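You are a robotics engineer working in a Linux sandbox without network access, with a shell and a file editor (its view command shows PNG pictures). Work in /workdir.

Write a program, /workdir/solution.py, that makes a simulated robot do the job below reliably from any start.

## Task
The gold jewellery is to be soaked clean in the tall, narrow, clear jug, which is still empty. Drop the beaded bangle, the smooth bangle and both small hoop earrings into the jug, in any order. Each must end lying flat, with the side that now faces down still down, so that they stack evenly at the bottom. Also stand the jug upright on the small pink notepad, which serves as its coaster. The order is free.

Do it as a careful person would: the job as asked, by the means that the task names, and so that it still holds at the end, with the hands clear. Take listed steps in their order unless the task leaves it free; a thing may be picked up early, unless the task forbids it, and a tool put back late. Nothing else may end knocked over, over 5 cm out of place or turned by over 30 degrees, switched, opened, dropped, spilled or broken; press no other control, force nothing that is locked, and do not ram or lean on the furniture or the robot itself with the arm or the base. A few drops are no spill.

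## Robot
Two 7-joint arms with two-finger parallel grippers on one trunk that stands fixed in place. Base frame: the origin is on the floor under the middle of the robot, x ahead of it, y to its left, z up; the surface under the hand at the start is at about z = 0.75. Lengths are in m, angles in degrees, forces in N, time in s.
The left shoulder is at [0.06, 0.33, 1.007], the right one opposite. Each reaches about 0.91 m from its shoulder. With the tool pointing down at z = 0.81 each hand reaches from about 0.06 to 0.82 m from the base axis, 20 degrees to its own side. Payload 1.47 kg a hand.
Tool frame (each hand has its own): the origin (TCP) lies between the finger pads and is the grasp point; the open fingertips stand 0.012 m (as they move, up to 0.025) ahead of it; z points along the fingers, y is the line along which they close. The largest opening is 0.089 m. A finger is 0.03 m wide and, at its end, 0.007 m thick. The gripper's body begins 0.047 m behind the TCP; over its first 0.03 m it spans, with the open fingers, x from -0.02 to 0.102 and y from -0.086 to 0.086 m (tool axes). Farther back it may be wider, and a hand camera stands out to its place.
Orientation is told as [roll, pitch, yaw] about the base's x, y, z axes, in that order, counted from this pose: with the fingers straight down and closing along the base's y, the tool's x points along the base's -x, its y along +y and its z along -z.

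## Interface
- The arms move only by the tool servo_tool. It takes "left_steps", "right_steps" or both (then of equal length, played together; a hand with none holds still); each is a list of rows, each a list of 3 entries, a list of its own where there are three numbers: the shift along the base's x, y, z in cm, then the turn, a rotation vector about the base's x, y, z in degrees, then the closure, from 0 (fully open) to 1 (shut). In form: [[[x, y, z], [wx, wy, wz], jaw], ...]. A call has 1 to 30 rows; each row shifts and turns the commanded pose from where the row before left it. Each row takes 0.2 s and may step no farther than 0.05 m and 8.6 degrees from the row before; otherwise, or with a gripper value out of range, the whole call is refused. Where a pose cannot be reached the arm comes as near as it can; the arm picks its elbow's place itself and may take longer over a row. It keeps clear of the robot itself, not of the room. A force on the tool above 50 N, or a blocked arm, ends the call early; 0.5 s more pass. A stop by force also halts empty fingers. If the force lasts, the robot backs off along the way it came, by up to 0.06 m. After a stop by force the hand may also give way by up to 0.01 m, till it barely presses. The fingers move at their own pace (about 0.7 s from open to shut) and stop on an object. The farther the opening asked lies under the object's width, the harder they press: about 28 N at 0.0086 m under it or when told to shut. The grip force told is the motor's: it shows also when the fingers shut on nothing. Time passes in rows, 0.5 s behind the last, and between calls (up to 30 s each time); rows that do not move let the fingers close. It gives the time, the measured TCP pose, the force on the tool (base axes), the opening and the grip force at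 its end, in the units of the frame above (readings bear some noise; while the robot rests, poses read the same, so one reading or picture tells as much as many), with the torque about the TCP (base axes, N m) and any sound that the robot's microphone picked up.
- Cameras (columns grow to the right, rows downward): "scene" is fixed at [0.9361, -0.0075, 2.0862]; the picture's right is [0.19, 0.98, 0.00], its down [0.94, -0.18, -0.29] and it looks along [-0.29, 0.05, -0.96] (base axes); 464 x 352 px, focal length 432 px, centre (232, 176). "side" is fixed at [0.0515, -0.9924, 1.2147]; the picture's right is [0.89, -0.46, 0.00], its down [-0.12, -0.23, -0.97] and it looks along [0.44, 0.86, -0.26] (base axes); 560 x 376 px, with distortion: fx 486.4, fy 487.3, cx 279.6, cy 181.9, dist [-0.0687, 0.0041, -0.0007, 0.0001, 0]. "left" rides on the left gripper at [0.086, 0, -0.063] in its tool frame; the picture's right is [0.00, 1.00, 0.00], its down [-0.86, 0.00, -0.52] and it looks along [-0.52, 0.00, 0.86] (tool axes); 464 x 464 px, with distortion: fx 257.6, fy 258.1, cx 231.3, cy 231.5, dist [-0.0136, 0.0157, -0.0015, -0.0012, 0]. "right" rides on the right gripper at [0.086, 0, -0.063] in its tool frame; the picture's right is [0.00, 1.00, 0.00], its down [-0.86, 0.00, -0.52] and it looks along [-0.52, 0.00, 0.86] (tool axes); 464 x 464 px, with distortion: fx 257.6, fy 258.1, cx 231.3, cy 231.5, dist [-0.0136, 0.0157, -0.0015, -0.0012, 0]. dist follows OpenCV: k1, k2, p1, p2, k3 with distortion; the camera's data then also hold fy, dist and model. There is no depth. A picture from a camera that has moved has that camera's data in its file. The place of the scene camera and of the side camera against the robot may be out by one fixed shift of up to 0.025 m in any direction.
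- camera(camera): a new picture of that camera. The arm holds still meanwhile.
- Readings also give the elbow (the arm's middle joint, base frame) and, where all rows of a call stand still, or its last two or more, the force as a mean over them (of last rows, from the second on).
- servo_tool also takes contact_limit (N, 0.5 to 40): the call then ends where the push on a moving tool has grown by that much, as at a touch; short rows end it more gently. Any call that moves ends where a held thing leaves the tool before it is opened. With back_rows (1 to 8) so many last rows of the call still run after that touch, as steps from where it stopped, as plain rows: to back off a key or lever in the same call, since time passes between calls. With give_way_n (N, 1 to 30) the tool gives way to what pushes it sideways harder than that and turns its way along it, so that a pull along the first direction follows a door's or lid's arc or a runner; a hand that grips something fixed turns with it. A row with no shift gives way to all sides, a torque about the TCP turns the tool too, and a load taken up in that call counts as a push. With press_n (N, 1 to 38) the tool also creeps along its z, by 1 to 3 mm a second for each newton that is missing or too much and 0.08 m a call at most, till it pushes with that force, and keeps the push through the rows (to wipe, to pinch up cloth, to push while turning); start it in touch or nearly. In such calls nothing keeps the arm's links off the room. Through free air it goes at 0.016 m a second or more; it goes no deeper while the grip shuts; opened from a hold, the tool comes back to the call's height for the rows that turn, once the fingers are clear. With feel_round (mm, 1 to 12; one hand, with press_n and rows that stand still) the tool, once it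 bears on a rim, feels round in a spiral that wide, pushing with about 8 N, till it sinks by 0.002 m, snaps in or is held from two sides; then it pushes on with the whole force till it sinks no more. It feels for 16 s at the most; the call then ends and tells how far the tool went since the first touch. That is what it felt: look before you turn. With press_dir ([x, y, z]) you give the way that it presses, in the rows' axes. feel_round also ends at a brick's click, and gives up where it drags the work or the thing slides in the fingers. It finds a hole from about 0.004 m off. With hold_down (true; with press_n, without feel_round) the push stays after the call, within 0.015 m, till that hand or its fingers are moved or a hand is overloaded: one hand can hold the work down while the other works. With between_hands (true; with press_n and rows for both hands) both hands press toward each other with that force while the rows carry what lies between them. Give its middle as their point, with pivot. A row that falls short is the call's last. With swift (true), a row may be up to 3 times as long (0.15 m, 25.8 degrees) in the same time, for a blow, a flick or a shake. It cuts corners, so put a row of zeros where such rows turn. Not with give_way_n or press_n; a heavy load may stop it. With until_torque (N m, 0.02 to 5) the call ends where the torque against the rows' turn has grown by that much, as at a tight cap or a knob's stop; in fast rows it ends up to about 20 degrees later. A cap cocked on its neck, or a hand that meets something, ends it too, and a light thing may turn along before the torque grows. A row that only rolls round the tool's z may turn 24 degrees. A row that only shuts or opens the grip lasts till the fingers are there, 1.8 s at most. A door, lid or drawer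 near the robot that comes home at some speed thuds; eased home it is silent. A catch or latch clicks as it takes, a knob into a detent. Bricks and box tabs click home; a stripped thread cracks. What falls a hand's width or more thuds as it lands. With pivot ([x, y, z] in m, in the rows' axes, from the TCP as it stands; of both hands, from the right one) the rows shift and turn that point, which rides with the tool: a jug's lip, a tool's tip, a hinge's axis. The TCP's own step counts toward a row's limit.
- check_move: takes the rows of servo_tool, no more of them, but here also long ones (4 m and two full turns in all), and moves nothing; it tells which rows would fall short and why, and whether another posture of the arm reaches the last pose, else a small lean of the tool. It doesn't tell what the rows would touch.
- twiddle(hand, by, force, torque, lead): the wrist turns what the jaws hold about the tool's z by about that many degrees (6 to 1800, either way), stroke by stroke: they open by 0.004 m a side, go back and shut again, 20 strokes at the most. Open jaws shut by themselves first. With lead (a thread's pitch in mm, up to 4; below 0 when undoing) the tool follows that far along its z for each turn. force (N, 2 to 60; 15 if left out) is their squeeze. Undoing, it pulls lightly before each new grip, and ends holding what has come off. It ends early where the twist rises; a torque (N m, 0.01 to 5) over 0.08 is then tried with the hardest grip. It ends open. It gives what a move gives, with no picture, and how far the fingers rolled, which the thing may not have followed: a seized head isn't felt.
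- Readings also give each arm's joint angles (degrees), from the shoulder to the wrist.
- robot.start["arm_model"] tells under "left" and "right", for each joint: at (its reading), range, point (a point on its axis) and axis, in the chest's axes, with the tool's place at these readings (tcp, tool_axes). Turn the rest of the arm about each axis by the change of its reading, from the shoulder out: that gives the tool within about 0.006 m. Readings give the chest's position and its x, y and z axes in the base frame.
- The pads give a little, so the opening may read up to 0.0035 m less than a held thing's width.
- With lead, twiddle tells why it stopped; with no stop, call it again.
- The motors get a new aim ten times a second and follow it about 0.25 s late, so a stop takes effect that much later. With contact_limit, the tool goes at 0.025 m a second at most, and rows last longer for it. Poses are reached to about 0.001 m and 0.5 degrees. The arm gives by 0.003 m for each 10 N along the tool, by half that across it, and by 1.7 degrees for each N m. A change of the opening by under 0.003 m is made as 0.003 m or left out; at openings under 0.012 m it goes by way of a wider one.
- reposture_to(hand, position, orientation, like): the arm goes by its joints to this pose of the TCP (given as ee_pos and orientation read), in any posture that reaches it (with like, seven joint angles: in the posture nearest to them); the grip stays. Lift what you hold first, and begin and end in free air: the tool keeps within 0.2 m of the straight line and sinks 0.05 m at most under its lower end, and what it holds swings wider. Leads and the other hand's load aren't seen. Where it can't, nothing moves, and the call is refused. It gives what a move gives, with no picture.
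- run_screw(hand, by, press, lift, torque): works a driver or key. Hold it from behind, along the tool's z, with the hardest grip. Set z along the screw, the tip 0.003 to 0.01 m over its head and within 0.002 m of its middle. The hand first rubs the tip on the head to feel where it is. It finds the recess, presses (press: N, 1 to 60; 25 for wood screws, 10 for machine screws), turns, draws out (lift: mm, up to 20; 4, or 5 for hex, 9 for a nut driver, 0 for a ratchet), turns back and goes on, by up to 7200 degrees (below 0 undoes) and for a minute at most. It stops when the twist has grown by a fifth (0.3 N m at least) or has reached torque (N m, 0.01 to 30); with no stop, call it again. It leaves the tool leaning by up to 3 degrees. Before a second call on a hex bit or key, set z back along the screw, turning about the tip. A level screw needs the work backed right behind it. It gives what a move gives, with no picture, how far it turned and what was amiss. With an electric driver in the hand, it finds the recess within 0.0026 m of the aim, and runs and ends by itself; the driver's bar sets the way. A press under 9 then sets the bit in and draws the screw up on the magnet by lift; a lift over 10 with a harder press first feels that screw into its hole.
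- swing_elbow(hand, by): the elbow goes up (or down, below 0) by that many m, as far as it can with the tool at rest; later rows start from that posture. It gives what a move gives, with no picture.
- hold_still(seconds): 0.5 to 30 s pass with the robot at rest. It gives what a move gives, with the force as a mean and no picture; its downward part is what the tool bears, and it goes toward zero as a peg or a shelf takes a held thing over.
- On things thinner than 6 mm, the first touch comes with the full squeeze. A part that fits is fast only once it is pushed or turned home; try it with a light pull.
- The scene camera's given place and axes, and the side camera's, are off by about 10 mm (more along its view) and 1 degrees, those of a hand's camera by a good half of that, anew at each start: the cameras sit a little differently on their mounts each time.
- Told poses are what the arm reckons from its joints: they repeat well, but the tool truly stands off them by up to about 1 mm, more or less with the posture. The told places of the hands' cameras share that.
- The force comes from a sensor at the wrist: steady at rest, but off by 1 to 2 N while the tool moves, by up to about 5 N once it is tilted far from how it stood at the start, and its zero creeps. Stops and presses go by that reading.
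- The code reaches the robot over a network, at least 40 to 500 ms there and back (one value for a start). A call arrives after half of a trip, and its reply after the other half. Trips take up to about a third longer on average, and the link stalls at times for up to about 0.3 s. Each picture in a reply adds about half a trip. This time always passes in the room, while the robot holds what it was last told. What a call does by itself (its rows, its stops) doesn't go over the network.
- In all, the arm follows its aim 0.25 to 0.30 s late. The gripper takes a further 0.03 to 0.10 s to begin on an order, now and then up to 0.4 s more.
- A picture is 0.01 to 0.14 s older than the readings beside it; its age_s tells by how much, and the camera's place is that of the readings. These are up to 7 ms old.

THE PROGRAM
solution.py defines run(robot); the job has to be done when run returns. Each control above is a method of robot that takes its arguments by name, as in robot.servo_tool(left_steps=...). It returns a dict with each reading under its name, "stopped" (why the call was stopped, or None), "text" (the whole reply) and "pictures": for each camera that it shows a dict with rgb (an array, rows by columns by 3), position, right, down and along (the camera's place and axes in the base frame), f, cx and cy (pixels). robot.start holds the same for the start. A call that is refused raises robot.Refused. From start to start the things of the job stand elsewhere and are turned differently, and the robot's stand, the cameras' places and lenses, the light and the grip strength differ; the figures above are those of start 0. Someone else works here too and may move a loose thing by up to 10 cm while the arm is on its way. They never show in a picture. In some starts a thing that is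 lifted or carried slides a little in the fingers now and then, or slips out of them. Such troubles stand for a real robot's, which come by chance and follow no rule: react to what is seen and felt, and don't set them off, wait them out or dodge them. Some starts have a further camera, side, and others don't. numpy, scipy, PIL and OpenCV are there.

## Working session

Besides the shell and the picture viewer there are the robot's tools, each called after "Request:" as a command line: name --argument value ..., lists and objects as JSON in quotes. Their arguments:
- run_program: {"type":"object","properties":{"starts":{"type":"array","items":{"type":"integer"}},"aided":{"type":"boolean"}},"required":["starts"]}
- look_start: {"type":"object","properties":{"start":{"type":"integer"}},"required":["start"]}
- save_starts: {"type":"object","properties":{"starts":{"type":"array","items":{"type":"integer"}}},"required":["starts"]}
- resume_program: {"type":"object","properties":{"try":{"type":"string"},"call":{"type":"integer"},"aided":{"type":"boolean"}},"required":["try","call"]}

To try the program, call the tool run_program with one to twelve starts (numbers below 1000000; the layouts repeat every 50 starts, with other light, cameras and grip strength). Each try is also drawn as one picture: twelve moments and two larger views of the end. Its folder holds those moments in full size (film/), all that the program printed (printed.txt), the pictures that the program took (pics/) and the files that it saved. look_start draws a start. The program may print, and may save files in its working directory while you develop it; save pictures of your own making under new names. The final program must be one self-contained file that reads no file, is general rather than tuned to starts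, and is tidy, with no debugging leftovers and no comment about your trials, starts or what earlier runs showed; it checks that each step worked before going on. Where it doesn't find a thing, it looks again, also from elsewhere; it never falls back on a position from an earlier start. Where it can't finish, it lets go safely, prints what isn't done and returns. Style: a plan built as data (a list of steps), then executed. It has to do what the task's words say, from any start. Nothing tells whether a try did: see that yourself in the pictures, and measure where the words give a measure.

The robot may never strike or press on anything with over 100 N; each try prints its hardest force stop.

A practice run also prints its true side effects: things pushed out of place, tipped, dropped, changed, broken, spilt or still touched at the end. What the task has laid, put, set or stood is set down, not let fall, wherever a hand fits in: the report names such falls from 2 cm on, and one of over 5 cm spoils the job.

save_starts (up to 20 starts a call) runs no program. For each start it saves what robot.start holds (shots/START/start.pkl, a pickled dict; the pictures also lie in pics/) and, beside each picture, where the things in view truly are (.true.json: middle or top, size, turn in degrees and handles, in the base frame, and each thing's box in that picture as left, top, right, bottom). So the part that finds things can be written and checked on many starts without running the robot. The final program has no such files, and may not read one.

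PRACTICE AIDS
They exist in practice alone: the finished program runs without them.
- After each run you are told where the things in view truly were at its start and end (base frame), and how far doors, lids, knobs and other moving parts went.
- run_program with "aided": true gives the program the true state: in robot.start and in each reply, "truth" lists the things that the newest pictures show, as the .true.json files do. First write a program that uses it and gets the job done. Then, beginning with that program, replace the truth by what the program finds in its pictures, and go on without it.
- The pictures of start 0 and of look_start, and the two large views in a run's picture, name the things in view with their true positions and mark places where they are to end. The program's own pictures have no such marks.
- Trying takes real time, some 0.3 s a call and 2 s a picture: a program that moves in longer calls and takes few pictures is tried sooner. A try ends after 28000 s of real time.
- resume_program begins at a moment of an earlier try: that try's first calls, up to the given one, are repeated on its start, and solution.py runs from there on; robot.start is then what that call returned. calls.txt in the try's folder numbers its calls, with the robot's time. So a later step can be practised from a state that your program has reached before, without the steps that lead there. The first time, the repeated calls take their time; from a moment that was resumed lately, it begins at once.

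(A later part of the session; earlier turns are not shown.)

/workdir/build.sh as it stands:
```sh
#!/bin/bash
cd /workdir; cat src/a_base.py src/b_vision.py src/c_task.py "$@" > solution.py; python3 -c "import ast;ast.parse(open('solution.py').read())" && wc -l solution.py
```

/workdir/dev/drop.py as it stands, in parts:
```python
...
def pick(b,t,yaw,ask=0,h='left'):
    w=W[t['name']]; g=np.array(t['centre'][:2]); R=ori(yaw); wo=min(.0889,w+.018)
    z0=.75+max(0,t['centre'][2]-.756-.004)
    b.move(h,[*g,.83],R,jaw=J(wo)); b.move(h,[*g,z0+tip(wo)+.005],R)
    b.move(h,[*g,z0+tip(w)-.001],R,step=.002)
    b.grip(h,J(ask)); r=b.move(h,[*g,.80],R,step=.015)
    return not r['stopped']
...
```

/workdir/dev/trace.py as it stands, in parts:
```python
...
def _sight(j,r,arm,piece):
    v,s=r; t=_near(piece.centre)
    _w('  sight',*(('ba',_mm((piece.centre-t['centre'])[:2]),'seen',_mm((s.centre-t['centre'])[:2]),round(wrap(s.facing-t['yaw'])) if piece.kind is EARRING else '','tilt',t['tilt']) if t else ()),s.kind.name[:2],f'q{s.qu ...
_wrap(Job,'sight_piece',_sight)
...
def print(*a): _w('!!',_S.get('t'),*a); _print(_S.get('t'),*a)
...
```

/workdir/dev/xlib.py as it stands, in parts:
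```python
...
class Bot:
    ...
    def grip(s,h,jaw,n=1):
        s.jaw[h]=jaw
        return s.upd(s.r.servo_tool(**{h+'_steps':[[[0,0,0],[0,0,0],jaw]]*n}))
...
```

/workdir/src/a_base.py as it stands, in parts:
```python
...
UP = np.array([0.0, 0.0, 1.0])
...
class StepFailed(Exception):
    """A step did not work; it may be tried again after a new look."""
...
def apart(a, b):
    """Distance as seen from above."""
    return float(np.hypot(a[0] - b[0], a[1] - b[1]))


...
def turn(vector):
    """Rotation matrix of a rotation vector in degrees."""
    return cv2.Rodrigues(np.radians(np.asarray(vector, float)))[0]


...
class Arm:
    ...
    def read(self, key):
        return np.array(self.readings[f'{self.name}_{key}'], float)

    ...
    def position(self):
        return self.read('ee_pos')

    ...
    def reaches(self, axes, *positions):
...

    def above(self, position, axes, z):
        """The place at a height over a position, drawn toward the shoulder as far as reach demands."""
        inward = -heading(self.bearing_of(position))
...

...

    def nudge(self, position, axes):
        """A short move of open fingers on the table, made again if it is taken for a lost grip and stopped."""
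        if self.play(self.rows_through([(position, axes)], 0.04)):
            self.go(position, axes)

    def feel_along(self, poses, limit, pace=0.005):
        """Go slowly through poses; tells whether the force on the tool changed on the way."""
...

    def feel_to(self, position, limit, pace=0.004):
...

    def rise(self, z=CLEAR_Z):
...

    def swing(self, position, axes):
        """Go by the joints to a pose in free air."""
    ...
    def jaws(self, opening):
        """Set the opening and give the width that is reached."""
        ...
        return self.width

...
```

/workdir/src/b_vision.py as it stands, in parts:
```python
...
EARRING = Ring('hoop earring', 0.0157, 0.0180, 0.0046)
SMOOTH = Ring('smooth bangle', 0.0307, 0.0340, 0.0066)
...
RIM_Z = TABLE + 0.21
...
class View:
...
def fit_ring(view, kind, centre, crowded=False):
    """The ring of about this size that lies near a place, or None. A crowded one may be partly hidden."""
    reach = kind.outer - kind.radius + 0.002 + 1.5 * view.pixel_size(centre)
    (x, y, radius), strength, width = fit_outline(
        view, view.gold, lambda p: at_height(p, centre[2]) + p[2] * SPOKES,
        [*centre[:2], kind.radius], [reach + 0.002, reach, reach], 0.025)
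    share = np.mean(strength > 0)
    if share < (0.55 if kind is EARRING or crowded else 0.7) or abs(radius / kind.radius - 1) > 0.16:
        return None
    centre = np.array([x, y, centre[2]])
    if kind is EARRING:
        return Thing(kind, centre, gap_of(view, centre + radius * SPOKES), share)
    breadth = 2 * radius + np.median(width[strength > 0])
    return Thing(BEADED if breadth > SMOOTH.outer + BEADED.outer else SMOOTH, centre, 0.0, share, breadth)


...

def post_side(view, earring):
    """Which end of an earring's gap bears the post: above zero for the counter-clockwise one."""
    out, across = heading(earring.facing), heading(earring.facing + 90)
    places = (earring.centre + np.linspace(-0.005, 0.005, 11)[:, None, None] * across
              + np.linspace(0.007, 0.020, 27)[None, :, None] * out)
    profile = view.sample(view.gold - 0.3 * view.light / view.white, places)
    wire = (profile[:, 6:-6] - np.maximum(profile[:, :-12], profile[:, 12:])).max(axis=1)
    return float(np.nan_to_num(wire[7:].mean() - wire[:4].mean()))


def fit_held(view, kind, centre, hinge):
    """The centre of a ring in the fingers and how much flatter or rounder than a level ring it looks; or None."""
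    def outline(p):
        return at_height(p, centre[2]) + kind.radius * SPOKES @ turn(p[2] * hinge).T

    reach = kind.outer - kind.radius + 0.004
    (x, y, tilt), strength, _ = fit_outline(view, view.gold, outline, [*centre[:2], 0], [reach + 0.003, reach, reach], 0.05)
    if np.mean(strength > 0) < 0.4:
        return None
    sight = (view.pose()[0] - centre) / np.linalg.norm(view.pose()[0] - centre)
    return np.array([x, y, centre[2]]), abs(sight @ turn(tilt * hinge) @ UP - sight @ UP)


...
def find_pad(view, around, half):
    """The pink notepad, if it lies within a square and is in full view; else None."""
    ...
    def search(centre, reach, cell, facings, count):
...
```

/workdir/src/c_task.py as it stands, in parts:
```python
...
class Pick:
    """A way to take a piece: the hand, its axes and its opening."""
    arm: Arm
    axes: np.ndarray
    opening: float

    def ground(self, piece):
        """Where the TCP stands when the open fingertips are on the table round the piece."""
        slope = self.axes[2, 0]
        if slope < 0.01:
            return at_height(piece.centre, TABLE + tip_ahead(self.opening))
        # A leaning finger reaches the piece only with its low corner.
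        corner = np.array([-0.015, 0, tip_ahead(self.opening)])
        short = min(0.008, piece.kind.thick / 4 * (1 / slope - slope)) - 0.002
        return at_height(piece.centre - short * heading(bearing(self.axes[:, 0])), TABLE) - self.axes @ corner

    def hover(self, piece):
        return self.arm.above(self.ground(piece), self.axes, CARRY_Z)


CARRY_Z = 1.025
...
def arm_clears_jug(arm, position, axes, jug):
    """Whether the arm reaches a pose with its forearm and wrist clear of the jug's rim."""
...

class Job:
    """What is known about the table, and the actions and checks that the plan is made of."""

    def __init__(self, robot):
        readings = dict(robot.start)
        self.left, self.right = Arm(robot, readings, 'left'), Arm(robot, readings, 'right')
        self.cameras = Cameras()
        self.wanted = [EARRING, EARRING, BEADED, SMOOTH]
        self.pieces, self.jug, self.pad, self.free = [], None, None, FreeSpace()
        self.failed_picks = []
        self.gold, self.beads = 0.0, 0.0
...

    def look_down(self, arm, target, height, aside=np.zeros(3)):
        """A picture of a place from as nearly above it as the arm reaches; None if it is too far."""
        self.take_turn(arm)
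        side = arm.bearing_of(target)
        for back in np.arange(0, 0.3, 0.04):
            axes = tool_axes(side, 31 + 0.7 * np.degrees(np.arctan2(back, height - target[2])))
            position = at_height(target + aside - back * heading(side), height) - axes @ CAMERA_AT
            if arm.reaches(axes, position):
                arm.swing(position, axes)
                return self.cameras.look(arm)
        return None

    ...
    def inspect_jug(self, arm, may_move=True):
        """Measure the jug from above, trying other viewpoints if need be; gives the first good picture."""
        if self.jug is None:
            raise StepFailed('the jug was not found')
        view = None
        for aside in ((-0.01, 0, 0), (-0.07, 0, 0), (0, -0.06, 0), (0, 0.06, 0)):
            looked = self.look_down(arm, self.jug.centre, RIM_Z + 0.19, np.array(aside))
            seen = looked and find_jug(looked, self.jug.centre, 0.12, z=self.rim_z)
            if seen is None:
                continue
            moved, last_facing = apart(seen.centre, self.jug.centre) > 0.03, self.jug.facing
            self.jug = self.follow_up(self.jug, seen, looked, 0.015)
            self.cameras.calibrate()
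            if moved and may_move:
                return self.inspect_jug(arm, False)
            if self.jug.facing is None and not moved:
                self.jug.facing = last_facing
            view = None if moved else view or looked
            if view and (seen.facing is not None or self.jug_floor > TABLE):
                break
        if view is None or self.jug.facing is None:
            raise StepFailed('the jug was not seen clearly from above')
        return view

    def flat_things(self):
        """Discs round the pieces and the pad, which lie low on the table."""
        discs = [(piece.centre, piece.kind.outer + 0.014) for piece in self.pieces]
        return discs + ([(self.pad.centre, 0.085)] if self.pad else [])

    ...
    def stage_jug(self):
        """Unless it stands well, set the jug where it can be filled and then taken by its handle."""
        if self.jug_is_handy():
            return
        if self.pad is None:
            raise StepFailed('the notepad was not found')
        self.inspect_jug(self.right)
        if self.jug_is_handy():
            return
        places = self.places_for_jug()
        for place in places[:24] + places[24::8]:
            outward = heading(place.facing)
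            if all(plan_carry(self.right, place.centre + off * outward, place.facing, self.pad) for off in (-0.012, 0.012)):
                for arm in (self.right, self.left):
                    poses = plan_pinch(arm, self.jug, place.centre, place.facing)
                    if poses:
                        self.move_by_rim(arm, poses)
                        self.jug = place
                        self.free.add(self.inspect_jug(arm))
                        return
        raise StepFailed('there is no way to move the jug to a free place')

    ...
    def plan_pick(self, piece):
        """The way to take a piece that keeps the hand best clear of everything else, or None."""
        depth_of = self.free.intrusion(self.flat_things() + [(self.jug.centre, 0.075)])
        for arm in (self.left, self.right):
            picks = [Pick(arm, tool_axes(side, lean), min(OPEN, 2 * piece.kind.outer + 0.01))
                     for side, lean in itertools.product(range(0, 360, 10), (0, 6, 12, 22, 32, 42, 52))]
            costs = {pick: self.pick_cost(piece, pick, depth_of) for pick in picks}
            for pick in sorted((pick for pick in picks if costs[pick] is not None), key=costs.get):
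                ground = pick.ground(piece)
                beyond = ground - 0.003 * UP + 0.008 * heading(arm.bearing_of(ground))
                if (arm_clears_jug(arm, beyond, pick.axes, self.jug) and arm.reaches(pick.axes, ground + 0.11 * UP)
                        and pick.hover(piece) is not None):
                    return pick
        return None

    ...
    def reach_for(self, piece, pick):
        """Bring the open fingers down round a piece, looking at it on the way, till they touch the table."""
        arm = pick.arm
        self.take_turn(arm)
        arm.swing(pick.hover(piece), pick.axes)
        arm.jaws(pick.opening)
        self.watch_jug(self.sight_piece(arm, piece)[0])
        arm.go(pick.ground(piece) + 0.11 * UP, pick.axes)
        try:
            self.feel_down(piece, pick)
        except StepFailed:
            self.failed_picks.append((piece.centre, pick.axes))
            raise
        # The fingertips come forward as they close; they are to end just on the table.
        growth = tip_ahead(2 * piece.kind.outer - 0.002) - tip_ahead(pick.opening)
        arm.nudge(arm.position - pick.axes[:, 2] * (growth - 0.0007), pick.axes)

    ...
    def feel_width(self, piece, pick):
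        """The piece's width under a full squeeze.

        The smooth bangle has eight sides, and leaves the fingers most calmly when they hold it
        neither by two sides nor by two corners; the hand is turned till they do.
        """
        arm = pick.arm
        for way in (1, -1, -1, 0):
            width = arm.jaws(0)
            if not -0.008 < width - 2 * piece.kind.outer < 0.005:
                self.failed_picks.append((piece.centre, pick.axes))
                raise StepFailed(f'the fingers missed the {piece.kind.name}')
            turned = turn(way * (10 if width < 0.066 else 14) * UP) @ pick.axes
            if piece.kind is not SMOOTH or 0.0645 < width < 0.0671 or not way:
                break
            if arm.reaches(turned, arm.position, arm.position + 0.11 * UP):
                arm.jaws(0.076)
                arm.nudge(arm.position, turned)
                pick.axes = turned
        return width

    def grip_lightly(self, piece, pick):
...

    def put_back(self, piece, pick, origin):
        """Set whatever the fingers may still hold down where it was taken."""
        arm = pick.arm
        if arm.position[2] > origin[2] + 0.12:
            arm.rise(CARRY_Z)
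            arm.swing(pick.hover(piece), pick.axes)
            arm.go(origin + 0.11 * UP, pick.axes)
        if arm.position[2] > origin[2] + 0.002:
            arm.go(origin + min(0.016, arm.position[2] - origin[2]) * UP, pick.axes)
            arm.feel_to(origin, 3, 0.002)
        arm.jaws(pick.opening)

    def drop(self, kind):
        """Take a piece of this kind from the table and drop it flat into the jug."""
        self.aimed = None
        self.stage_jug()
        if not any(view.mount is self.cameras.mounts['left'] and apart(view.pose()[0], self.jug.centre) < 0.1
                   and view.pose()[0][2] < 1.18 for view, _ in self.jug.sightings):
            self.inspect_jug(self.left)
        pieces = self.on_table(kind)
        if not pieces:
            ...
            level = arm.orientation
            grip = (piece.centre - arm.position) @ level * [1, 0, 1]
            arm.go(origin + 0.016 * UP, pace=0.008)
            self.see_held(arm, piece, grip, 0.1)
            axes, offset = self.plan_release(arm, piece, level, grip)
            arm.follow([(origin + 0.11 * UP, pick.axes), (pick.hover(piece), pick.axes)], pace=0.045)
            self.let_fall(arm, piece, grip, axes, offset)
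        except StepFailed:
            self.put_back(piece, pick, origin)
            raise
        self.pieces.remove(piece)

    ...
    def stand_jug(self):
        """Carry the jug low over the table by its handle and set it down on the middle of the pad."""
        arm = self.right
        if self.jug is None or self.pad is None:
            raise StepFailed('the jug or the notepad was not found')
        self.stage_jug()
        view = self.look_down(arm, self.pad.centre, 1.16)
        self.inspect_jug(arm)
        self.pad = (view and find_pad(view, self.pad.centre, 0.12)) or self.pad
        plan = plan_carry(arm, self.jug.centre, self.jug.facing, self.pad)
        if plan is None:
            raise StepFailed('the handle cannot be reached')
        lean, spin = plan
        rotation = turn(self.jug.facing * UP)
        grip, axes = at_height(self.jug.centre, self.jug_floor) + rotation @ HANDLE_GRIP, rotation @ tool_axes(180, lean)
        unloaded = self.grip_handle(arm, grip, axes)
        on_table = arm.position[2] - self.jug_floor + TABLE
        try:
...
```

```bash
cd /workdir && python3 - <<'EOF'
p='src/c_task.py'; s=open(p).read()
s=s.replace("        for aside in ((-0.01, 0, 0), (-0.07, 0, 0), (0, -0.06, 0), (0, 0.06, 0)):\n            looked = self.look_down(arm, self.jug.centre, RIM_Z + 0.19, np.array(aside))","        for aside in VIEWPOINTS:\n            looked = self.look_down(arm, self.jug.centre, RIM_Z + 0.19, aside)")
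s=s.replace("    def look_down(self, arm, target, height, aside=np.zeros(3)):","    def look_down(self, arm, target, height, aside):")
s=s.replace('''

class Job:''','''
# Where the camera stands against a thing that it looks down on, the best place first.
VIEWPOINTS = np.array([(-0.01, 0, 0), (-0.07, 0, 0), (0, -0.06, 0), (0, 0.06, 0)])


class Job:''')
s=s.replace('''    def flat_things(self):''','''    def inspect_pad(self, arm):
        """Measure the pad from above. It may stay unseen only where the jug stands over it."""
        for aside in VIEWPOINTS:
            view = self.look_down(arm, self.pad.centre, RIM_Z + 0.2, aside)
            seen = view and find_pad(view, self.pad.centre, 0.12)
            if seen:
                self.pad = seen
                return
        if apart(self.jug.centre, self.pad.centre) > 0.15:
            raise StepFailed('the notepad was not seen from above')

    def flat_things(self):''')
s=s.replace('''        view = self.look_down(arm, self.pad.centre, 1.16)
        self.inspect_jug(arm)
        self.pad = (view and find_pad(view, self.pad.centre, 0.12)) or self.pad
''','''        self.inspect_jug(arm)
        self.inspect_pad(arm)
''')
open(p,'w').write(s)
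EOF
./build.sh dev/trace.py
grep -B8 -A3 "earring slipped" runs/040_start9/trace.txt runs/037_start31/trace.txt | cut -d- -f2- | cut -c1-150; grep -B9 -A1 "^!! 134" runs/040_start56/trace.txt | cut -c1-150;  grep -B9 -A1 "^!! 284" runs/038_start22/trace.txt | cut -c1-150
python3 - <<'EOF'
import glob,re,numpy as np,collections
D=collections.defaultdict(list)
for f in sorted(glob.glob('/workdir/runs/04*/trace.txt')):
    L=open(f).read().split('\n'); k=None
    for i,l in enumerate(L):
        if l.startswith('pick'): k=l.split()[1]
        if l.startswith('  grip'):
            F=[float(re.search(r'F ([-\d.]+)',x).group(1)) for x in L[i+1:i+6] if x.startswith('  held')]
            g=float(re.findall(r'/([\d.]+)',l)[-1])
            if len(F)>2: D[k].append((g,F[0],min(F),max(F)))
for k,v in D.items():
    v=np.array(v); print(k,len(v)); print(np.percentile(v,[0,2,10,50,90,100],axis=0).T.round(1))
EOF
```

```text
1487 solution.py
pick hoop earring [0.676 0.3  ] left side 160 lean 0 cost 0.531 t 27.3
  sight ba -0,-0 seen -0,-0 -4 tilt 0 ho q0.88 post 0.023
  sight ba -0,-0 seen 0,0 -5 tilt 0 ho q0.86 post 0.019
  touch 6,-1,8 /10 F [-0.6  0.   0.6] tq [ 0.  -0.1  0. ]
  grip 36.0/21.2 36.0/1.6 36.0/2.0 z 0.7749 Fz 0.4
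  held t 56.2 F 1.7 off 0,-1,-0 err -0,-1,0 true tilt 1 from jug 185,249,-193
   heard 65.5 heard: thud [0.5116 0.057  1.0204]
  touch 0,6,18 /10 F [-0.2 -0.1  0.8] tq [ 0.02 -0.04  0.01]
runs/040_start9/trace.txt:!! 78.6 drop the first hoop earring into the jug: the hoop earring slipped
  jug left [0.491 0.051] err -1,0 0 q1.00 gold 0
dropped False t 85.1  seen 
survey t 100.3 views 3 ['b3(-1,-0)', 's3(-2,-0)', 'h3(-0,-1)', 'h3(-2,-1)'] jug [0.491 0.051] -52 pad [ 0.808 -0.03 ]
-
  jug right [0.47  0.048] err -1,0 -1 q0.97 gold 0
  jug left [0.47  0.047] err -2,-0 0 q0.97 gold 0
pick hoop earring [0.857 0.137] left side -30 lean 32 cost 0.899 t 63.2
  sight ba -2,-1 seen -2,-0 -1 tilt 0 ho q0.86 post 0.014
  sight ba -2,-0 seen -2,1 -2 tilt 0 ho q0.94 post 0.074
  touch 3,-2,3 /10 F [ 0.8 -0.4  0.7] tq [ 0.05  0.11 -0.01]
  grip 35.3/27.5 35.6/2.9 z 0.7787 Fz 1.8
  held t 86.4 F 2.9 off 1,1,0 err -3,-1,0 true tilt 0 from jug 386,89,-194
runs/037_start31/trace.txt:!! 101.8 drop the first hoop earring into the jug: the hoop earring slipped
  jug left [0.47  0.047] err -1,-1 0 q0.97 gold 0
dropped False t 107.0 
survey t 122.8 views 3 ['b3(-2,-1)', 's2(-2,-1)', 'h3(-2,-1)', 'h3(-3,-1)'] jug [0.47  0.047] -117 pad [ 0.623 -0.057]
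  jug left [0.419 0.001] err 0,-0 0 q0.86 gold 872
dropped True t 105.7 h(28,2,2)t0 h(-26,-2,2)t0 seen 29,2
pick beaded bangle [0.571 0.275] left side -140 lean 0 cost 0.263 t 105.7
  sight ba -1,-0 seen -1,-0  tilt 0 be q1.00 
  sight ba -1,-0 seen -1,0  tilt 0 be q0.99 
  touch 2,-9,-1 /10 F [-0.8 -0.5  4.2] tq [-0.21 -0.07 -0.01]
   stop 129.7 left stopped in row 1 (left hand): the held thing left the tool; the comman [0.5715 0.2746 0.767 ]
  grip 76.4/27.3 76.4/5.5 z 0.767 Fz 2.0
  touch -3,-3,90 /10 F [ 0.8 -0.3  0. ] tq [0.04 0.1  0.  ]
!! 134.7 drop the beaded bangle into the jug: the left arm fell short: stopped in row 2 (left hand): the held thing left the tool; the commanded pose 
  jug left [0.419 0.001] err 0,-0 0 q0.86 gold 818
  sight ba -1,0 seen -1,1  tilt 0 sm q1.00 
  touch -2,-7,6 /10 F [-0.2 -0.7  0.6] tq [0.08 0.   0.02]
   stop 243.5 left stopped in row 1 (left hand): the held thing left the tool; the comman [0.3996 0.2776 0.7696]
  grip 63.2/25.4 76.5/0.1 66.3/25.8 66.3/1.6 66.0/9.4 71.7/0.1 66.0/0.9 67.7/0.1 63.2/4.9 63.2/24.6 76.5/0.1 66.3/26.0 66.0/16.9 z 0.7699 Fz 0.2
  held t 265.3 F 25.7 off 3,-0,-0 err -0,1,1 true tilt 0 from jug -130,358,-193
  held t 271.1 F 25.6 off 2,-0,0 err -1,1,0 true tilt 0 from jug 2,1,38
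   stop 273.2 left stopped in row 4 (left hand): the held thing left the tool; the comman [ 0.5282 -0.0803  0.9819]
   heard 273.2 heard: thud [ 0.5282 -0.0803  0.9819]
  touch 1,-11,45 /10 F [ 0.3 -0.5  0.3] tq [0.08 0.03 0.01]
!! 284.5 drop the smooth bangle into the jug: the left arm fell short: stopped in row 4 (left hand): the held thing left the tool; the commanded pose 
  jug left [ 0.531 -0.08 ] err -1,0 0 q1.00 gold 2330
hoop 120
[[1.7 1.7 1.8 2.4 5.5 8.8]
 [1.3 1.5 1.7 2.4 5.7 8.8]
 [0.8 1.2 1.5 2.2 5.5 8.1]
 [1.6 1.7 1.9 2.7 5.9 8.8]]
beaded 59
[[ 1.7  1.7  1.8  2.3  3.2  9. ]
 [ 1.   1.1  1.6  2.1  3.  14.9]
 [ 0.4  0.7  1.3  2.   2.8 14.9]
 [ 1.   1.3  2.   2.4  3.2 15.6]]
smooth 59
[[1.7 1.7 1.8 2.2 2.7 2.9]
 [1.2 1.3 1.5 2.  2.6 3.2]
 [1.  1.2 1.3 1.9 2.2 2.9]
 [1.7 1.7 1.8 2.3 2.7 3.2]]
```

```bash
cd /workdir && python3 - <<'EOF'
p='src/b_vision.py'; s=open(p).read()
a=s.index('def post_side'); b=s.index('def fit_held')
open('dev/post_side.txt','w').write(s[a:b])
s=s[:a]+s[b:]
open(p,'w').write(s)

p='dev/trace.py'; s=open(p).read()
s=s.replace(",f'post {post_side(v,s):.3f}' if piece.kind is EARRING else '')",")")
open(p,'w').write(s)

p='src/c_task.py'; s=open(p).read()
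s=s.replace('''    """A way to take a piece: the hand, its axes and its opening."""
    arm: Arm
    axes: np.ndarray
    opening: float
''','''    """A way to take a piece: the hand, its axes, its opening and the place that it comes down from."""
    arm: Arm
    axes: np.ndarray
    opening: float
    hover: np.ndarray = None
''')
s=s.replace('''
    def hover(self, piece):
        return self.arm.above(self.ground(piece), self.axes, CARRY_Z)
''','')
old=s[s.index("                if (arm_clears_jug(arm, beyond"):s.index("        return None\n\n    def sight_piece")]
new='''                if arm_clears_jug(arm, beyond, pick.axes, self.jug) and arm.reaches(pick.axes, ground + 0.11 * UP):
                    pick.hover = arm.above(ground, pick.axes, CARRY_Z)
                    if pick.hover is not None:
                        return pick
'''
s=s.replace(old,new)
s=s.replace("pick.hover(piece)","pick.hover")
old=s[s.index("        arm = pick.arm\n        for way in (1, -1, -1, 0):"):s.index("        return width\n")]
new='''        arm = pick.arm
        for way in (1, -1, -1, 0):
            width = arm.jaws(0)
            if not -0.008 < width - 2 * piece.kind.outer < 0.005:
                self.failed_picks.append((piece.centre, pick.axes))
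                raise StepFailed(f'the fingers missed the {piece.kind.name}')
            if piece.kind is not SMOOTH or 0.0645 < width < 0.0671 or not way:
                break
            turned = turn(way * (10 if width < 0.066 else 14) * UP) @ arm.orientation
            if arm.reaches(turned, arm.position, arm.position + 0.11 * UP):
                arm.jaws(0.076)
                arm.nudge(arm.position, turned)
'''
s=s.replace(old,new)
old=s[s.index("    def put_back"):s.index("    def drop(self")]
new='''    def put_back(self, pick, origin):
        """Set whatever the fingers may still hold down where it was taken."""
        arm = pick.arm
        if arm.position[2] > origin[2] + 0.12:
            arm.rise(CARRY_Z)
            arm.swing(pick.hover, pick.axes)
            arm.nudge(origin + 0.11 * UP, pick.axes)
        if arm.position[2] > origin[2] + 0.002:
            arm.nudge(origin + min(0.016, arm.position[2] - origin[2]) * UP, arm.orientation)
            arm.feel_to(origin, 3, 0.002)
        arm.jaws(pick.opening)

'''
s=s.replace(old,new)
s=s.replace("self.put_back(piece, pick, origin)","self.put_back(pick, origin)")
open(p,'w').write(s)
p='src/a_base.py'; s=open(p).read()
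s=s.replace('''"""A short move of open fingers on the table, made again if it is taken for a lost grip and stopped."""''','''"""A move that goes on after one stop, since a brush with a loose piece can pass for a lost grip."""''')
s=s.replace("def nudge(","def go_on(")
open(p,'w').write(s)
p='src/c_task.py'; s=open(p).read()
s=s.replace("arm.nudge(","arm.go_on(")
open(p,'w').write(s)
EOF
./build.sh dev/trace.py; grep -n "arm.follow(\[(origin" -B6 -A6 src/c_task.py
```

```text
1475 solution.py
580-            self.grip_lightly(piece, pick)
581-            level = arm.orientation
582-            grip = (piece.centre - arm.position) @ level * [1, 0, 1]
583-            arm.go(origin + 0.016 * UP, pace=0.008)
584-            self.see_held(arm, piece, grip, 0.1)
585-            axes, offset = self.plan_release(arm, piece, level, grip)
586:            arm.follow([(origin + 0.11 * UP, pick.axes), (pick.hover, pick.axes)], pace=0.045)
587-            self.let_fall(arm, piece, grip, axes, offset)
588-        except StepFailed:
589-            self.put_back(pick, origin)
590-            raise
591-        self.pieces.remove(piece)
592-
```

```bash
cd /workdir && python3 - <<'EOF'
p='src/c_task.py'; s=open(p).read()
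old=s[s.index("    def put_back"):s.index("    def drop(self")]
new='''    def put_back(self, pick, origin):
        """Set whatever the fingers may still hold down where it was taken."""
        arm = pick.arm
        if arm.position[2] > origin[2] + 0.12:
            arm.rise(CARRY_Z)
            arm.swing(pick.hover, pick.axes)
            arm.feel_along([(origin + height * UP, pick.axes) for height in (0.11, 0.016)], 4)
        if arm.position[2] > origin[2] + 0.002:
            arm.feel_to(origin, 3, 0.002)
        arm.jaws(pick.opening)

'''
s=s.replace(old,new)
open(p,'w').write(s)
EOF
./build.sh dev/trace.py
```

```text
1474 solution.py
```

Request:
run_program --starts '[159,157,162,165,166,167,170,171,173,174,176,181]' --aided true

```text
start 159: the program ran to its end; ended at 274 s after 152 calls; force stops 0; side effects: none; picture: runs/046_start159/film.png
truly, at the start (base frame, m): beaded bangle middle [0.622, 0.325, 0.755], turned 0.0 degrees; jug top [0.492, 0.051, 0.758], turned -51.0 degrees; plain bangle middle [0.497, 0.313, 0.753], turned 34.0 degrees; hoop earring middle [0.677, 0.3, 0.752], turned 0.0 degrees; hoop earring middle [0.534, 0.221, 0.752], turned -133.0 degrees; water jug middle [0.507, 0.032, 0.855], turned -51.0 degrees; spiral notepad middle [0.807, -0.033, 0.754], turned -55.0 degrees; trinket dish middle [0.643, 0.415, 0.759], turned 0.0 degrees; scented candle middle [0.768, 0.297, 0.806], turned -40.0 degrees
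truly, at the end (base frame, m): beaded bangle middle [0.807, -0.033, 0.777], turned -88.0 degrees; jug top [0.807, -0.032, 0.767], turned -133.0 degrees; plain bangle middle [0.807, -0.033, 0.785], turned -53.0 degrees; hoop earring middle [0.814, -0.056, 0.769], turned -66.0 degrees; hoop earring middle [0.792, -0.006, 0.769], turned 124.0 degrees; water jug middle [0.791, -0.049, 0.864], turned -133.0 degrees; spiral notepad middle [0.807, -0.033, 0.754], turned -55.0 degrees; ribbon marker middle [0.355, -0.496, 0.733]; green pen middle [0.513, -0.514, 0.763], turned -1.0 degrees; notebook cover middle [0.49, -0.423, 0.757], turned to 0.0 degrees (shut 178.0, open 0.0); open notebook middle [0.49, -0.575, 0.755], turned 0.0 degrees
truly, parts that move: notebook cover turns from 178 (shut) to 0 (open) degrees: 0 at the start, 0 to 0 on the way, 0 at the end
273.4 Done.
['stands True t 269.2 floor 0.759 jug-pad 0,2 tilt 0 h(7,-25,11)t0 h(-15,25,11)t0 p(-0,-2,27)t0 b(-0,-2,19)t0']

start 157: the program ran to its end; ended at 551 s after 260 calls; force stops 0; side effects: none; picture: runs/046_start157/film.png
truly, at the start (base frame, m): beaded bangle middle [0.425, 0.234, 0.755], turned -132.0 degrees; jug top [0.262, -0.006, 0.758], turned 80.0 degrees; plain bangle middle [0.266, 0.338, 0.753], turned 27.0 degrees; hoop earring middle [0.466, 0.121, 0.752], turned -74.0 degrees; hoop earring middle [0.393, 0.133, 0.752], turned -167.0 degrees; water jug middle [0.266, 0.018, 0.855], turned 80.0 degrees; spiral notepad middle [0.78, -0.041, 0.754], turned -154.0 degrees; trinket dish middle [0.493, 0.415, 0.759], turned 0.0 degrees; scented candle middle [0.618, 0.297, 0.806], turned -40.0 degrees; scented candle middle [0.662, 0.392, 0.806],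 turned 0.0 degrees
truly, at the end (base frame, m): beaded bangle middle [0.779, -0.035, 0.777], turned -123.0 degrees; jug top [0.779, -0.037, 0.767], turned -133.0 degrees; plain bangle middle [0.782, -0.032, 0.785], turned 30.0 degrees; hoop earring middle [0.79, -0.07, 0.769], turned -73.0 degrees; hoop earring middle [0.767, -0.01, 0.769], turned 120.0 degrees; water jug middle [0.763, -0.054, 0.864], turned -133.0 degrees; spiral notepad middle [0.78, -0.041, 0.754], turned -154.0 degrees; green pen middle [0.363, -0.514, 0.763], turned -1.0 degrees; notebook cover middle [0.34, -0.423, 0.757], turned to 0.0 degrees (shut 178.0, open 0.0); open notebook middle [0.34, -0.575, 0.755], turned 0.0 degrees; jewellery box lid middle [0.569, -0.6, 0.804], turned to -0.0 degrees (shut 0.0, open 105.0); ribbon marker middle [0.205, -0.496, 0.733]
truly, parts that move: notebook cover turns from 178 (shut) to 0 (open) degrees: 0 at the start, 0 to 0 on the way, 0 at the end; jewellery box lid turns from 0 (shut) to 105 (open) degrees: -0 at the start, -0 to -0 on the way, -0 at the end
53.5 bring the jug within reach: the jug has moved
373.1 drop the smooth bangle into the jug: the smooth bangle slipped
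551.1 Done.
['stands True t 545.7 floor 0.759 jug-pad -1,5 tilt 0 h(11,-34,11)t0 h(-12,26,11)t0 p(3,4,27)t0 b(-0,1,19)t0']

start 162: the program ran to its end; ended at 358 s after 201 calls; force stops 0; side effects: none; picture: runs/046_start162/film.png
truly, at the start (base frame, m): beaded bangle middle [0.555, 0.153, 0.755], turned 43.0 degrees; jug top [0.675, -0.066, 0.758], turned 151.0 degrees; plain bangle middle [0.461, 0.303, 0.753], turned 54.0 degrees; hoop earring middle [0.456, 0.171, 0.752], turned 46.0 degrees; hoop earring middle [0.372, 0.326, 0.752], turned 51.0 degrees; water jug middle [0.654, -0.054, 0.855], turned 151.0 degrees; spiral notepad middle [0.879, -0.048, 0.754], turned 8.0 degrees; trinket dish middle [0.643, 0.365, 0.759], turned 0.0 degrees
truly, at the end (base frame, m): beaded bangle middle [0.88, -0.044, 0.777], turned 51.0 degrees; jug top [0.878, -0.044, 0.767], turned -136.0 degrees; plain bangle middle [0.881, -0.043, 0.785], turned 57.0 degrees; hoop earring middle [0.905, -0.024, 0.769], turned 54.0 degrees; hoop earring middle [0.85, -0.061, 0.769], turned -143.0 degrees; water jug middle [0.861, -0.061, 0.864], turned -136.0 degrees; spiral notepad middle [0.879, -0.048, 0.754], turned 8.0 degrees; notebook cover middle [0.49, -0.473, 0.757], turned to 0.0 degrees (shut 178.0, open 0.0); ribbon marker middle [0.355, -0.546, 0.733]; green pen middle [0.513, -0.564, 0.763], turned -1.0 degrees; open notebook middle [0.49, -0.625, 0.755], turned 0.0 degrees
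truly, parts that move: notebook cover turns from 178 (shut) to 0 (open) degrees: 0 at the start, 0 to 0 on the way, 0 at the end
51.0 bring the jug within reach: the jug slipped in the fingers
358.1 Done.
['stands True t 353.8 floor 0.759 jug-pad -1,4 tilt 0 h(27,20,11)t0 h(-28,-17,11)t0 p(3,1,27)t0 b(2,0,19)t0']

start 165: the program ran to its end; ended at 277 s after 177 calls; force stops 0; side effects: none; picture: runs/046_start165/film.png
truly, at the start (base frame, m): beaded bangle middle [0.669, 0.22, 0.755], turned 140.0 degrees; jug top [0.654, -0.066, 0.758], turned -74.0 degrees; plain bangle middle [0.472, 0.33, 0.753], turned 160.0 degrees; hoop earring middle [0.591, 0.383, 0.752], turned 15.0 degrees; hoop earring middle [0.466, 0.15, 0.752], turned -80.0 degrees; water jug middle [0.661, -0.089, 0.855], turned -74.0 degrees; spiral notepad middle [0.86, 0.052, 0.754], turned 34.0 degrees; trinket dish middle [0.693, 0.415, 0.759], turned 0.0 degrees; notebook cover middle [0.54, -0.423, 0.757], turned to 0.0 degrees (shut 178.0, open 0.0); scented candle middle [0.818, 0.297, 0.806], turned -40.0 degrees
truly, at the end (base frame, m): beaded bangle middle [0.862, 0.05, 0.777], turned 152.0 degrees; jug top [0.861, 0.05, 0.767], turned -130.0 degrees; plain bangle middle [0.862, 0.051, 0.785], turned 165.0 degrees; hoop earring middle [0.889, 0.058, 0.769], turned 16.0 degrees; hoop earring middle [0.833, 0.041, 0.769], turned -160.0 degrees; water jug middle [0.845, 0.032, 0.864], turned -130.0 degrees; spiral notepad middle [0.86, 0.052, 0.754], turned 34.0 degrees; ribbon marker middle [0.405, -0.496, 0.733]; green pen middle [0.563, -0.514, 0.763], turned -1.0 degrees; notebook cover middle [0.54, -0.423, 0.757], turned to 0.0 degrees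 (shut 178.0, open 0.0); open notebook middle [0.54, -0.575, 0.755], turned 0.0 degrees
truly, parts that move: notebook cover turns from 178 (shut) to 0 (open) degrees: 0 at the start, 0 to 0 on the way, 0 at the end
277.2 Done.
['stands True t 271.9 floor 0.759 jug-pad 0,-2 tilt 0 h(29,8,11)t0 h(-27,-9,11)t0 p(2,1,27)t0 b(2,-0,19)t0']

start 166: the program ran to its end; ended at 286 s after 172 calls; force stops 0; side effects: none; picture: runs/046_start166/film.png
truly, at the start (base frame, m): beaded bangle middle [0.556, 0.184, 0.755], turned 8.0 degrees; jug top [0.481, 0.01, 0.758], turned -2.0 degrees; plain bangle middle [0.41, 0.323, 0.753], turned -76.0 degrees; hoop earring middle [0.686, 0.119, 0.752], turned -97.0 degrees; hoop earring middle [0.449, 0.22, 0.752], turned 64.0 degrees; water jug middle [0.505, 0.009, 0.855], turned -2.0 degrees; spiral notepad middle [0.754, -0.167, 0.754], turned -41.0 degrees; trinket dish middle [0.593, 0.365, 0.759], turned 0.0 degrees; notebook cover middle [0.44, -0.473, 0.757], turned to 0.0 degrees (shut 178.0, open 0.0); scented candle middle [0.718, 0.247, 0.806], turned -40.0 degrees
truly, at the end (base frame, m): beaded bangle middle [0.762, -0.163, 0.777], turned -14.0 degrees; jug top [0.761, -0.164, 0.767], turned -141.0 degrees; plain bangle middle [0.762, -0.163, 0.785], turned -88.0 degrees; hoop earring middle [0.748, -0.189, 0.769], turned -110.0 degrees; hoop earring middle [0.777, -0.135, 0.769], turned 70.0 degrees; water jug middle [0.742, -0.179, 0.864], turned -141.0 degrees; spiral notepad middle [0.754, -0.167, 0.754], turned -41.0 degrees; notebook cover middle [0.44, -0.473, 0.757], turned to 0.0 degrees (shut 178.0, open 0.0); green pen middle [0.463, -0.564, 0.763], turned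 -1.0 degrees; ribbon marker middle [0.305, -0.546, 0.733]; open notebook middle [0.44, -0.625, 0.755], turned 0.0 degrees
truly, parts that move: notebook cover turns from 178 (shut) to 0 (open) degrees: 0 at the start, 0 to 0 on the way, 0 at the end; jewellery box lid turns from 0 (shut) to 105 (open) degrees: -0 at the start, -0 to -0 on the way, -0 at the end
286.0 Done.
['stands True t 282.4 floor 0.759 jug-pad 7,3 tilt 0 h(-13,-25,11)t0 h(16,29,11)t0 p(1,1,27)t0 b(1,1,19)t0']

start 167: the program ran to its end; ended at 289 s after 174 calls; force stops 0; side effects: none; picture: runs/046_start167/film.png
truly, at the start (base frame, m): beaded bangle middle [0.622, 0.325, 0.755], turned 0.0 degrees; jug top [0.445, 0.077, 0.758], turned -137.0 degrees; plain bangle middle [0.536, 0.218, 0.753], turned 174.0 degrees; hoop earring middle [0.627, 0.245, 0.752], turned -64.0 degrees; hoop earring middle [0.534, 0.325, 0.752], turned 110.0 degrees; water jug middle [0.427, 0.061, 0.855], turned -137.0 degrees; spiral notepad middle [0.831, 0.12, 0.754], turned 176.0 degrees; trinket dish middle [0.643, 0.415, 0.759], turned 0.0 degrees; scented candle middle [0.768, 0.297, 0.806], turned -40.0 degrees
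truly, at the end (base frame, m): beaded bangle middle [0.828, 0.123, 0.777], turned -9.0 degrees; jug top [0.828, 0.123, 0.767], turned -124.0 degrees; plain bangle middle [0.83, 0.122, 0.785], turned 175.0 degrees; hoop earring middle [0.842, 0.092, 0.769], turned -68.0 degrees; hoop earring middle [0.817, 0.149, 0.769], turned 112.0 degrees; water jug middle [0.815, 0.104, 0.864], turned -124.0 degrees; spiral notepad middle [0.831, 0.12, 0.754], turned 176.0 degrees; ribbon marker middle [0.355, -0.496, 0.733]; green pen middle [0.513, -0.514, 0.763], turned -1.0 degrees; notebook cover middle [0.49, -0.423, 0.757], turned to 0.0 degrees (shut 178.0, open 0.0); open notebook middle [0.49, -0.575, 0.755], turned 0.0 degrees
truly, parts that move: notebook cover turns from 178 (shut) to 0 (open) degrees: 0 at the start, 0 to 0 on the way, 0 at the end
289.2 Done.
['stands True t 285.1 floor 0.759 jug-pad -3,4 tilt 0 h(14,-32,11)t0 h(-11,25,11)t0 p(2,-2,27)t0 b(-0,-1,19)t0']

start 170: the program ran to its end; ended at 324 s after 172 calls; force stops 0; side effects: none; picture: runs/046_start170/film.png
truly, at the start (base frame, m): beaded bangle middle [0.638, 0.243, 0.755], turned 87.0 degrees; plain bangle middle [0.438, 0.268, 0.753], turned 63.0 degrees; hoop earring middle [0.577, 0.155, 0.752], turned -59.0 degrees; hoop earring middle [0.66, 0.153, 0.752], turned 22.0 degrees; water jug middle [0.552, -0.026, 0.855], turned 79.0 degrees; spiral notepad middle [0.791, -0.023, 0.754], turned -150.0 degrees
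truly, at the end (base frame, m): beaded bangle middle [0.791, -0.012, 0.777], turned 83.0 degrees; jug top [0.791, -0.015, 0.767], turned -132.0 degrees; plain bangle middle [0.79, -0.011, 0.785], turned 61.0 degrees; hoop earring middle [0.767, -0.022, 0.769], turned -169.0 degrees; hoop earring middle [0.814, -0.009, 0.769], turned 32.0 degrees; water jug middle [0.775, -0.033, 0.864], turned -132.0 degrees; spiral notepad middle [0.791, -0.023, 0.754], turned -150.0 degrees; ribbon marker middle [0.405, -0.546, 0.733]; notebook cover middle [0.54, -0.473, 0.757], turned to 0.0 degrees (shut 178.0, open 0.0); green pen middle [0.563, -0.564, 0.763], turned -1.0 degrees
truly, parts that move: notebook cover turns from 178 (shut) to 0 (open) degrees: 0 at the start, 0 to 0 on the way, 0 at the end
324.3 Done.
['stands True t 319.3 floor 0.759 jug-pad 0,8 tilt 0 h(-24,-7,11)t0 h(23,6,11)t0 p(-1,4,27)t0 b(-0,3,19)t0']

start 171: the program ran to its end; ended at 311 s after 177 calls; force stops 0; side effects: none; picture: runs/046_start171/film.png
truly, at the start (base frame, m): beaded bangle middle [0.501, 0.198, 0.755], turned 58.0 degrees; plain bangle middle [0.364, 0.298, 0.753], turned 0.0 degrees; hoop earring middle [0.608, 0.23, 0.752], turned 108.0 degrees; hoop earring middle [0.335, 0.096, 0.752], turned -127.0 degrees; water jug middle [0.585, -0.014, 0.855], turned 34.0 degrees; spiral notepad middle [0.796, -0.024, 0.754], turned 41.0 degrees; trinket dish middle [0.593, 0.365, 0.759], turned 0.0 degrees; scented candle middle [0.718, 0.247, 0.806], turned -40.0 degrees
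truly, at the end (base frame, m): beaded bangle middle [0.8, -0.024, 0.777], turned 8.0 degrees; jug top [0.798, -0.025, 0.767], turned -134.0 degrees; plain bangle middle [0.799, -0.024, 0.785], turned -37.0 degrees; hoop earring middle [0.81, -0.002, 0.769], turned 70.0 degrees; hoop earring middle [0.788, -0.048, 0.769], turned -118.0 degrees; water jug middle [0.781, -0.042, 0.864], turned -134.0 degrees; spiral notepad middle [0.796, -0.024, 0.754], turned 41.0 degrees; notebook cover middle [0.44, -0.473, 0.757], turned to 0.0 degrees (shut 178.0, open 0.0); green pen middle [0.463, -0.564, 0.763], turned -1.0 degrees; ribbon marker middle [0.305, -0.546, 0.733]; open notebook middle [0.44, -0.625, 0.755], turned 0.0 degrees
truly, parts that move: notebook cover turns from 178 (shut) to 0 (open) degrees: 0 at the start, 0 to 0 on the way, 0 at the end
59.1 bring the jug within reach: the jug slipped in the fingers
310.8 Done.
['stands True t 306.9 floor 0.759 jug-pad 2,-1 tilt 0 h(12,23,11)t0 h(-10,-23,11)t0 p(1,1,27)t0 b(2,1,19)t0']

start 173: the program ran to its end; ended at 287 s after 175 calls; force stops 0; side effects: none; picture: runs/046_start173/film.png
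truly, at the start (base frame, m): beaded bangle middle [0.622, 0.275, 0.755], turned 0.0 degrees; jug top [0.589, -0.094, 0.758], turned -158.0 degrees; plain bangle middle [0.428, 0.086, 0.753], turned 4.0 degrees; hoop earring middle [0.513, 0.16, 0.752], turned 134.0 degrees; hoop earring middle [0.534, 0.224, 0.752], turned 35.0 degrees; water jug middle [0.567, -0.103, 0.855], turned -158.0 degrees; spiral notepad middle [0.858, -0.173, 0.754], turned 96.0 degrees; trinket dish middle [0.643, 0.365, 0.759], turned 0.0 degrees; notebook cover middle [0.49, -0.473, 0.757], turned to 0.0 degrees (shut 178.0, open 0.0)
truly, at the end (base frame, m): beaded bangle middle [0.86, -0.172, 0.777], turned -12.0 degrees; jug top [0.86, -0.173, 0.767], turned -143.0 degrees; plain bangle middle [0.86, -0.171, 0.785], turned -10.0 degrees; hoop earring middle [0.833, -0.177, 0.769], turned -173.0 degrees; hoop earring middle [0.887, -0.165, 0.769], turned 16.0 degrees; water jug middle [0.841, -0.187, 0.864], turned -143.0 degrees; spiral notepad middle [0.858, -0.173, 0.754], turned 96.0 degrees; notebook cover middle [0.49, -0.473, 0.757], turned to 0.0 degrees (shut 178.0, open 0.0); ribbon marker middle [0.355, -0.546, 0.733]; green pen middle [0.513, -0.564, 0.763], turned -1.0 degrees; open notebook middle [0.49, -0.625, 0.755], turned 0.0 degrees
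truly, parts that move: notebook cover turns from 178 (shut) to 0 (open) degrees: 0 at the start, 0 to 0 on the way, 0 at the end; jewellery box lid turns from 0 (shut) to 105 (open) degrees: -0 at the start, -0 to -0 on the way, -0 at the end
287.3 Done.
['stands True t 282.8 floor 0.759 jug-pad 2,0 tilt 0 h(-27,-4,11)t0 h(27,8,11)t0 p(-0,2,27)t0 b(-0,1,19)t0']

start 174: the program ran to its end; ended at 334 s after 193 calls; force stops 0; side effects: none; picture: runs/046_start174/film.png
truly, at the start (base frame, m): beaded bangle middle [0.551, 0.371, 0.755], turned -2.0 degrees; jug top [0.602, -0.058, 0.758], turned -70.0 degrees; plain bangle middle [0.488, 0.223, 0.753], turned 4.0 degrees; hoop earring middle [0.693, 0.197, 0.752], turned 42.0 degrees; hoop earring middle [0.583, 0.21, 0.752], turned -60.0 degrees; water jug middle [0.61, -0.081, 0.855], turned -70.0 degrees; spiral notepad middle [0.842, -0.133, 0.754], turned 137.0 degrees
truly, at the end (base frame, m): beaded bangle middle [0.846, -0.133, 0.777], turned -8.0 degrees; jug top [0.844, -0.134, 0.767], turned -142.0 degrees; plain bangle middle [0.846, -0.133, 0.785], turned -4.0 degrees; hoop earring middle [0.869, -0.123, 0.769], turned 18.0 degrees; hoop earring middle [0.822, -0.142, 0.769], turned -164.0 degrees; water jug middle [0.825, -0.149, 0.864], turned -142.0 degrees; spiral notepad middle [0.842, -0.133, 0.754], turned 137.0 degrees; ribbon marker middle [0.405, -0.496, 0.733]; green pen middle [0.563, -0.514, 0.763], turned -1.0 degrees; notebook cover middle [0.54, -0.423, 0.757], turned to 0.0 degrees (shut 178.0, open 0.0); open notebook middle [0.54, -0.575, 0.755], turned 0.0 degrees
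truly, parts that move: notebook cover turns from 178 (shut) to 0 (open) degrees: 0 at the start, 0 to 0 on the way, 0 at the end; jewellery box lid turns from 0 (shut) to 105 (open) degrees: -0 at the start, -0 to -0 on the way, -0 at the end
157.6 drop the beaded bangle into the jug: the hand met something above the beaded bangle
333.8 Done.
['stands True t 329.8 floor 0.759 jug-pad 2,-1 tilt 0 h(25,11,11)t0 h(-22,-8,11)t0 p(2,1,27)t0 b(2,1,19)t0']

start 176: the program ran to its end; ended at 341 s after 171 calls; force stops 0; side effects: none; picture: runs/046_start176/film.png
truly, at the start (base frame, m): beaded bangle middle [0.472, 0.325, 0.755], turned 0.0 degrees; jug top [0.358, -0.129, 0.758], turned -3.0 degrees; plain bangle middle [0.325, 0.351, 0.753], turned 27.0 degrees; hoop earring middle [0.466, 0.14, 0.752], turned -131.0 degrees; hoop earring middle [0.424, 0.211, 0.752], turned 108.0 degrees; water jug middle [0.382, -0.13, 0.855], turned -3.0 degrees; spiral notepad middle [0.756, 0.112, 0.754], turned -164.0 degrees; scented candle middle [0.618, 0.297, 0.806], turned -40.0 degrees; trinket dish middle [0.493, 0.415, 0.759], turned 0.0 degrees; scented candle middle [0.662, 0.392, 0.806], turned 0.0 degrees; scented candle middle [0.715, 0.318, 0.8], turned -75.0 degrees; round tray middle [0.675, 0.338, 0.757], turned 0.0 degrees
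truly, at the end (base frame, m): beaded bangle middle [0.759, 0.112, 0.777], turned 10.0 degrees; jug top [0.759, 0.113, 0.767], turned -123.0 degrees; plain bangle middle [0.759, 0.111, 0.785], turned 33.0 degrees; hoop earring middle [0.739, 0.087, 0.769], turned -116.0 degrees; hoop earring middle [0.775, 0.133, 0.769], turned 43.0 degrees; water jug middle [0.746, 0.093, 0.864], turned -123.0 degrees; spiral notepad middle [0.756, 0.112, 0.754], turned -164.0 degrees; green pen middle [0.363, -0.514, 0.763], turned -1.0 degrees; notebook cover middle [0.34, -0.423, 0.757], turned to 0.0 degrees (shut 178.0, open 0.0); open notebook middle [0.34, -0.575, 0.755], turned 0.0 degrees; jewellery box lid middle [0.569, -0.6, 0.804], turned to -0.0 degrees (shut 0.0, open 105.0); ribbon marker middle [0.205, -0.496, 0.733]
truly, parts that move: notebook cover turns from 178 (shut) to 0 (open) degrees: 0 at the start, 0 to 0 on the way, 0 at the end; jewellery box lid turns from 0 (shut) to 105 (open) degrees: -0 at the start, -0 to -0 on the way, -0 at the end
340.6 Done.
['stands True t 335.5 floor 0.759 jug-pad 3,1 tilt 0 h(-20,-26,11)t0 h(16,20,11)t0 p(-0,-2,27)t0 b(-0,-1,19)t0']

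start 181: the program ran to its end; ended at 365 s after 202 calls; force stops 0; side effects: none; picture: runs/046_start181/film.png
truly, at the start (base frame, m): beaded bangle middle [0.594, 0.303, 0.755], turned -158.0 degrees; plain bangle middle [0.471, 0.366, 0.753], turned -37.0 degrees; hoop earring middle [0.858, 0.138, 0.752], turned 122.0 degrees; hoop earring middle [0.493, 0.271, 0.752], turned 153.0 degrees; water jug middle [0.437, 0.086, 0.855], turned 95.0 degrees; spiral notepad middle [0.625, -0.054, 0.754], turned -138.0 degrees; trinket dish middle [0.643, 0.415, 0.759], turned 0.0 degrees; scented candle middle [0.768, 0.297, 0.806], turned -40.0 degrees; scented candle middle [0.812, 0.392, 0.806], turned 0.0 degrees
truly, at the end (base frame, m): beaded bangle middle [0.629, -0.05, 0.777], turned -176.0 degrees; jug top [0.627, -0.052, 0.767], turned -130.0 degrees; plain bangle middle [0.629, -0.051, 0.785], turned -55.0 degrees; hoop earring middle [0.618, -0.023, 0.769], turned 114.0 degrees; hoop earring middle [0.635, -0.073, 0.769], turned -93.0 degrees; water jug middle [0.611, -0.071, 0.864], turned -130.0 degrees; spiral notepad middle [0.625, -0.054, 0.754], turned -138.0 degrees; ribbon marker middle [0.355, -0.496, 0.733]; green pen middle [0.513, -0.514, 0.763], turned -1.0 degrees; notebook cover middle [0.49, -0.423, 0.757], turned to 0.0 degrees (shut 178.0, open 0.0); open notebook middle [0.49, -0.575, 0.755], turned 0.0 degrees
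truly, parts that move: notebook cover turns from 178 (shut) to 0 (open) degrees: 0 at the start, 0 to 0 on the way, 0 at the end
62.0 bring the jug within reach: the jug slipped in the fingers
365.3 Done.
['stands True t 360.1 floor 0.759 jug-pad 1,1 tilt 0 h(-8,30,11)t0 h(9,-20,11)t0 p(3,2,27)t0 b(3,3,19)t0']
```

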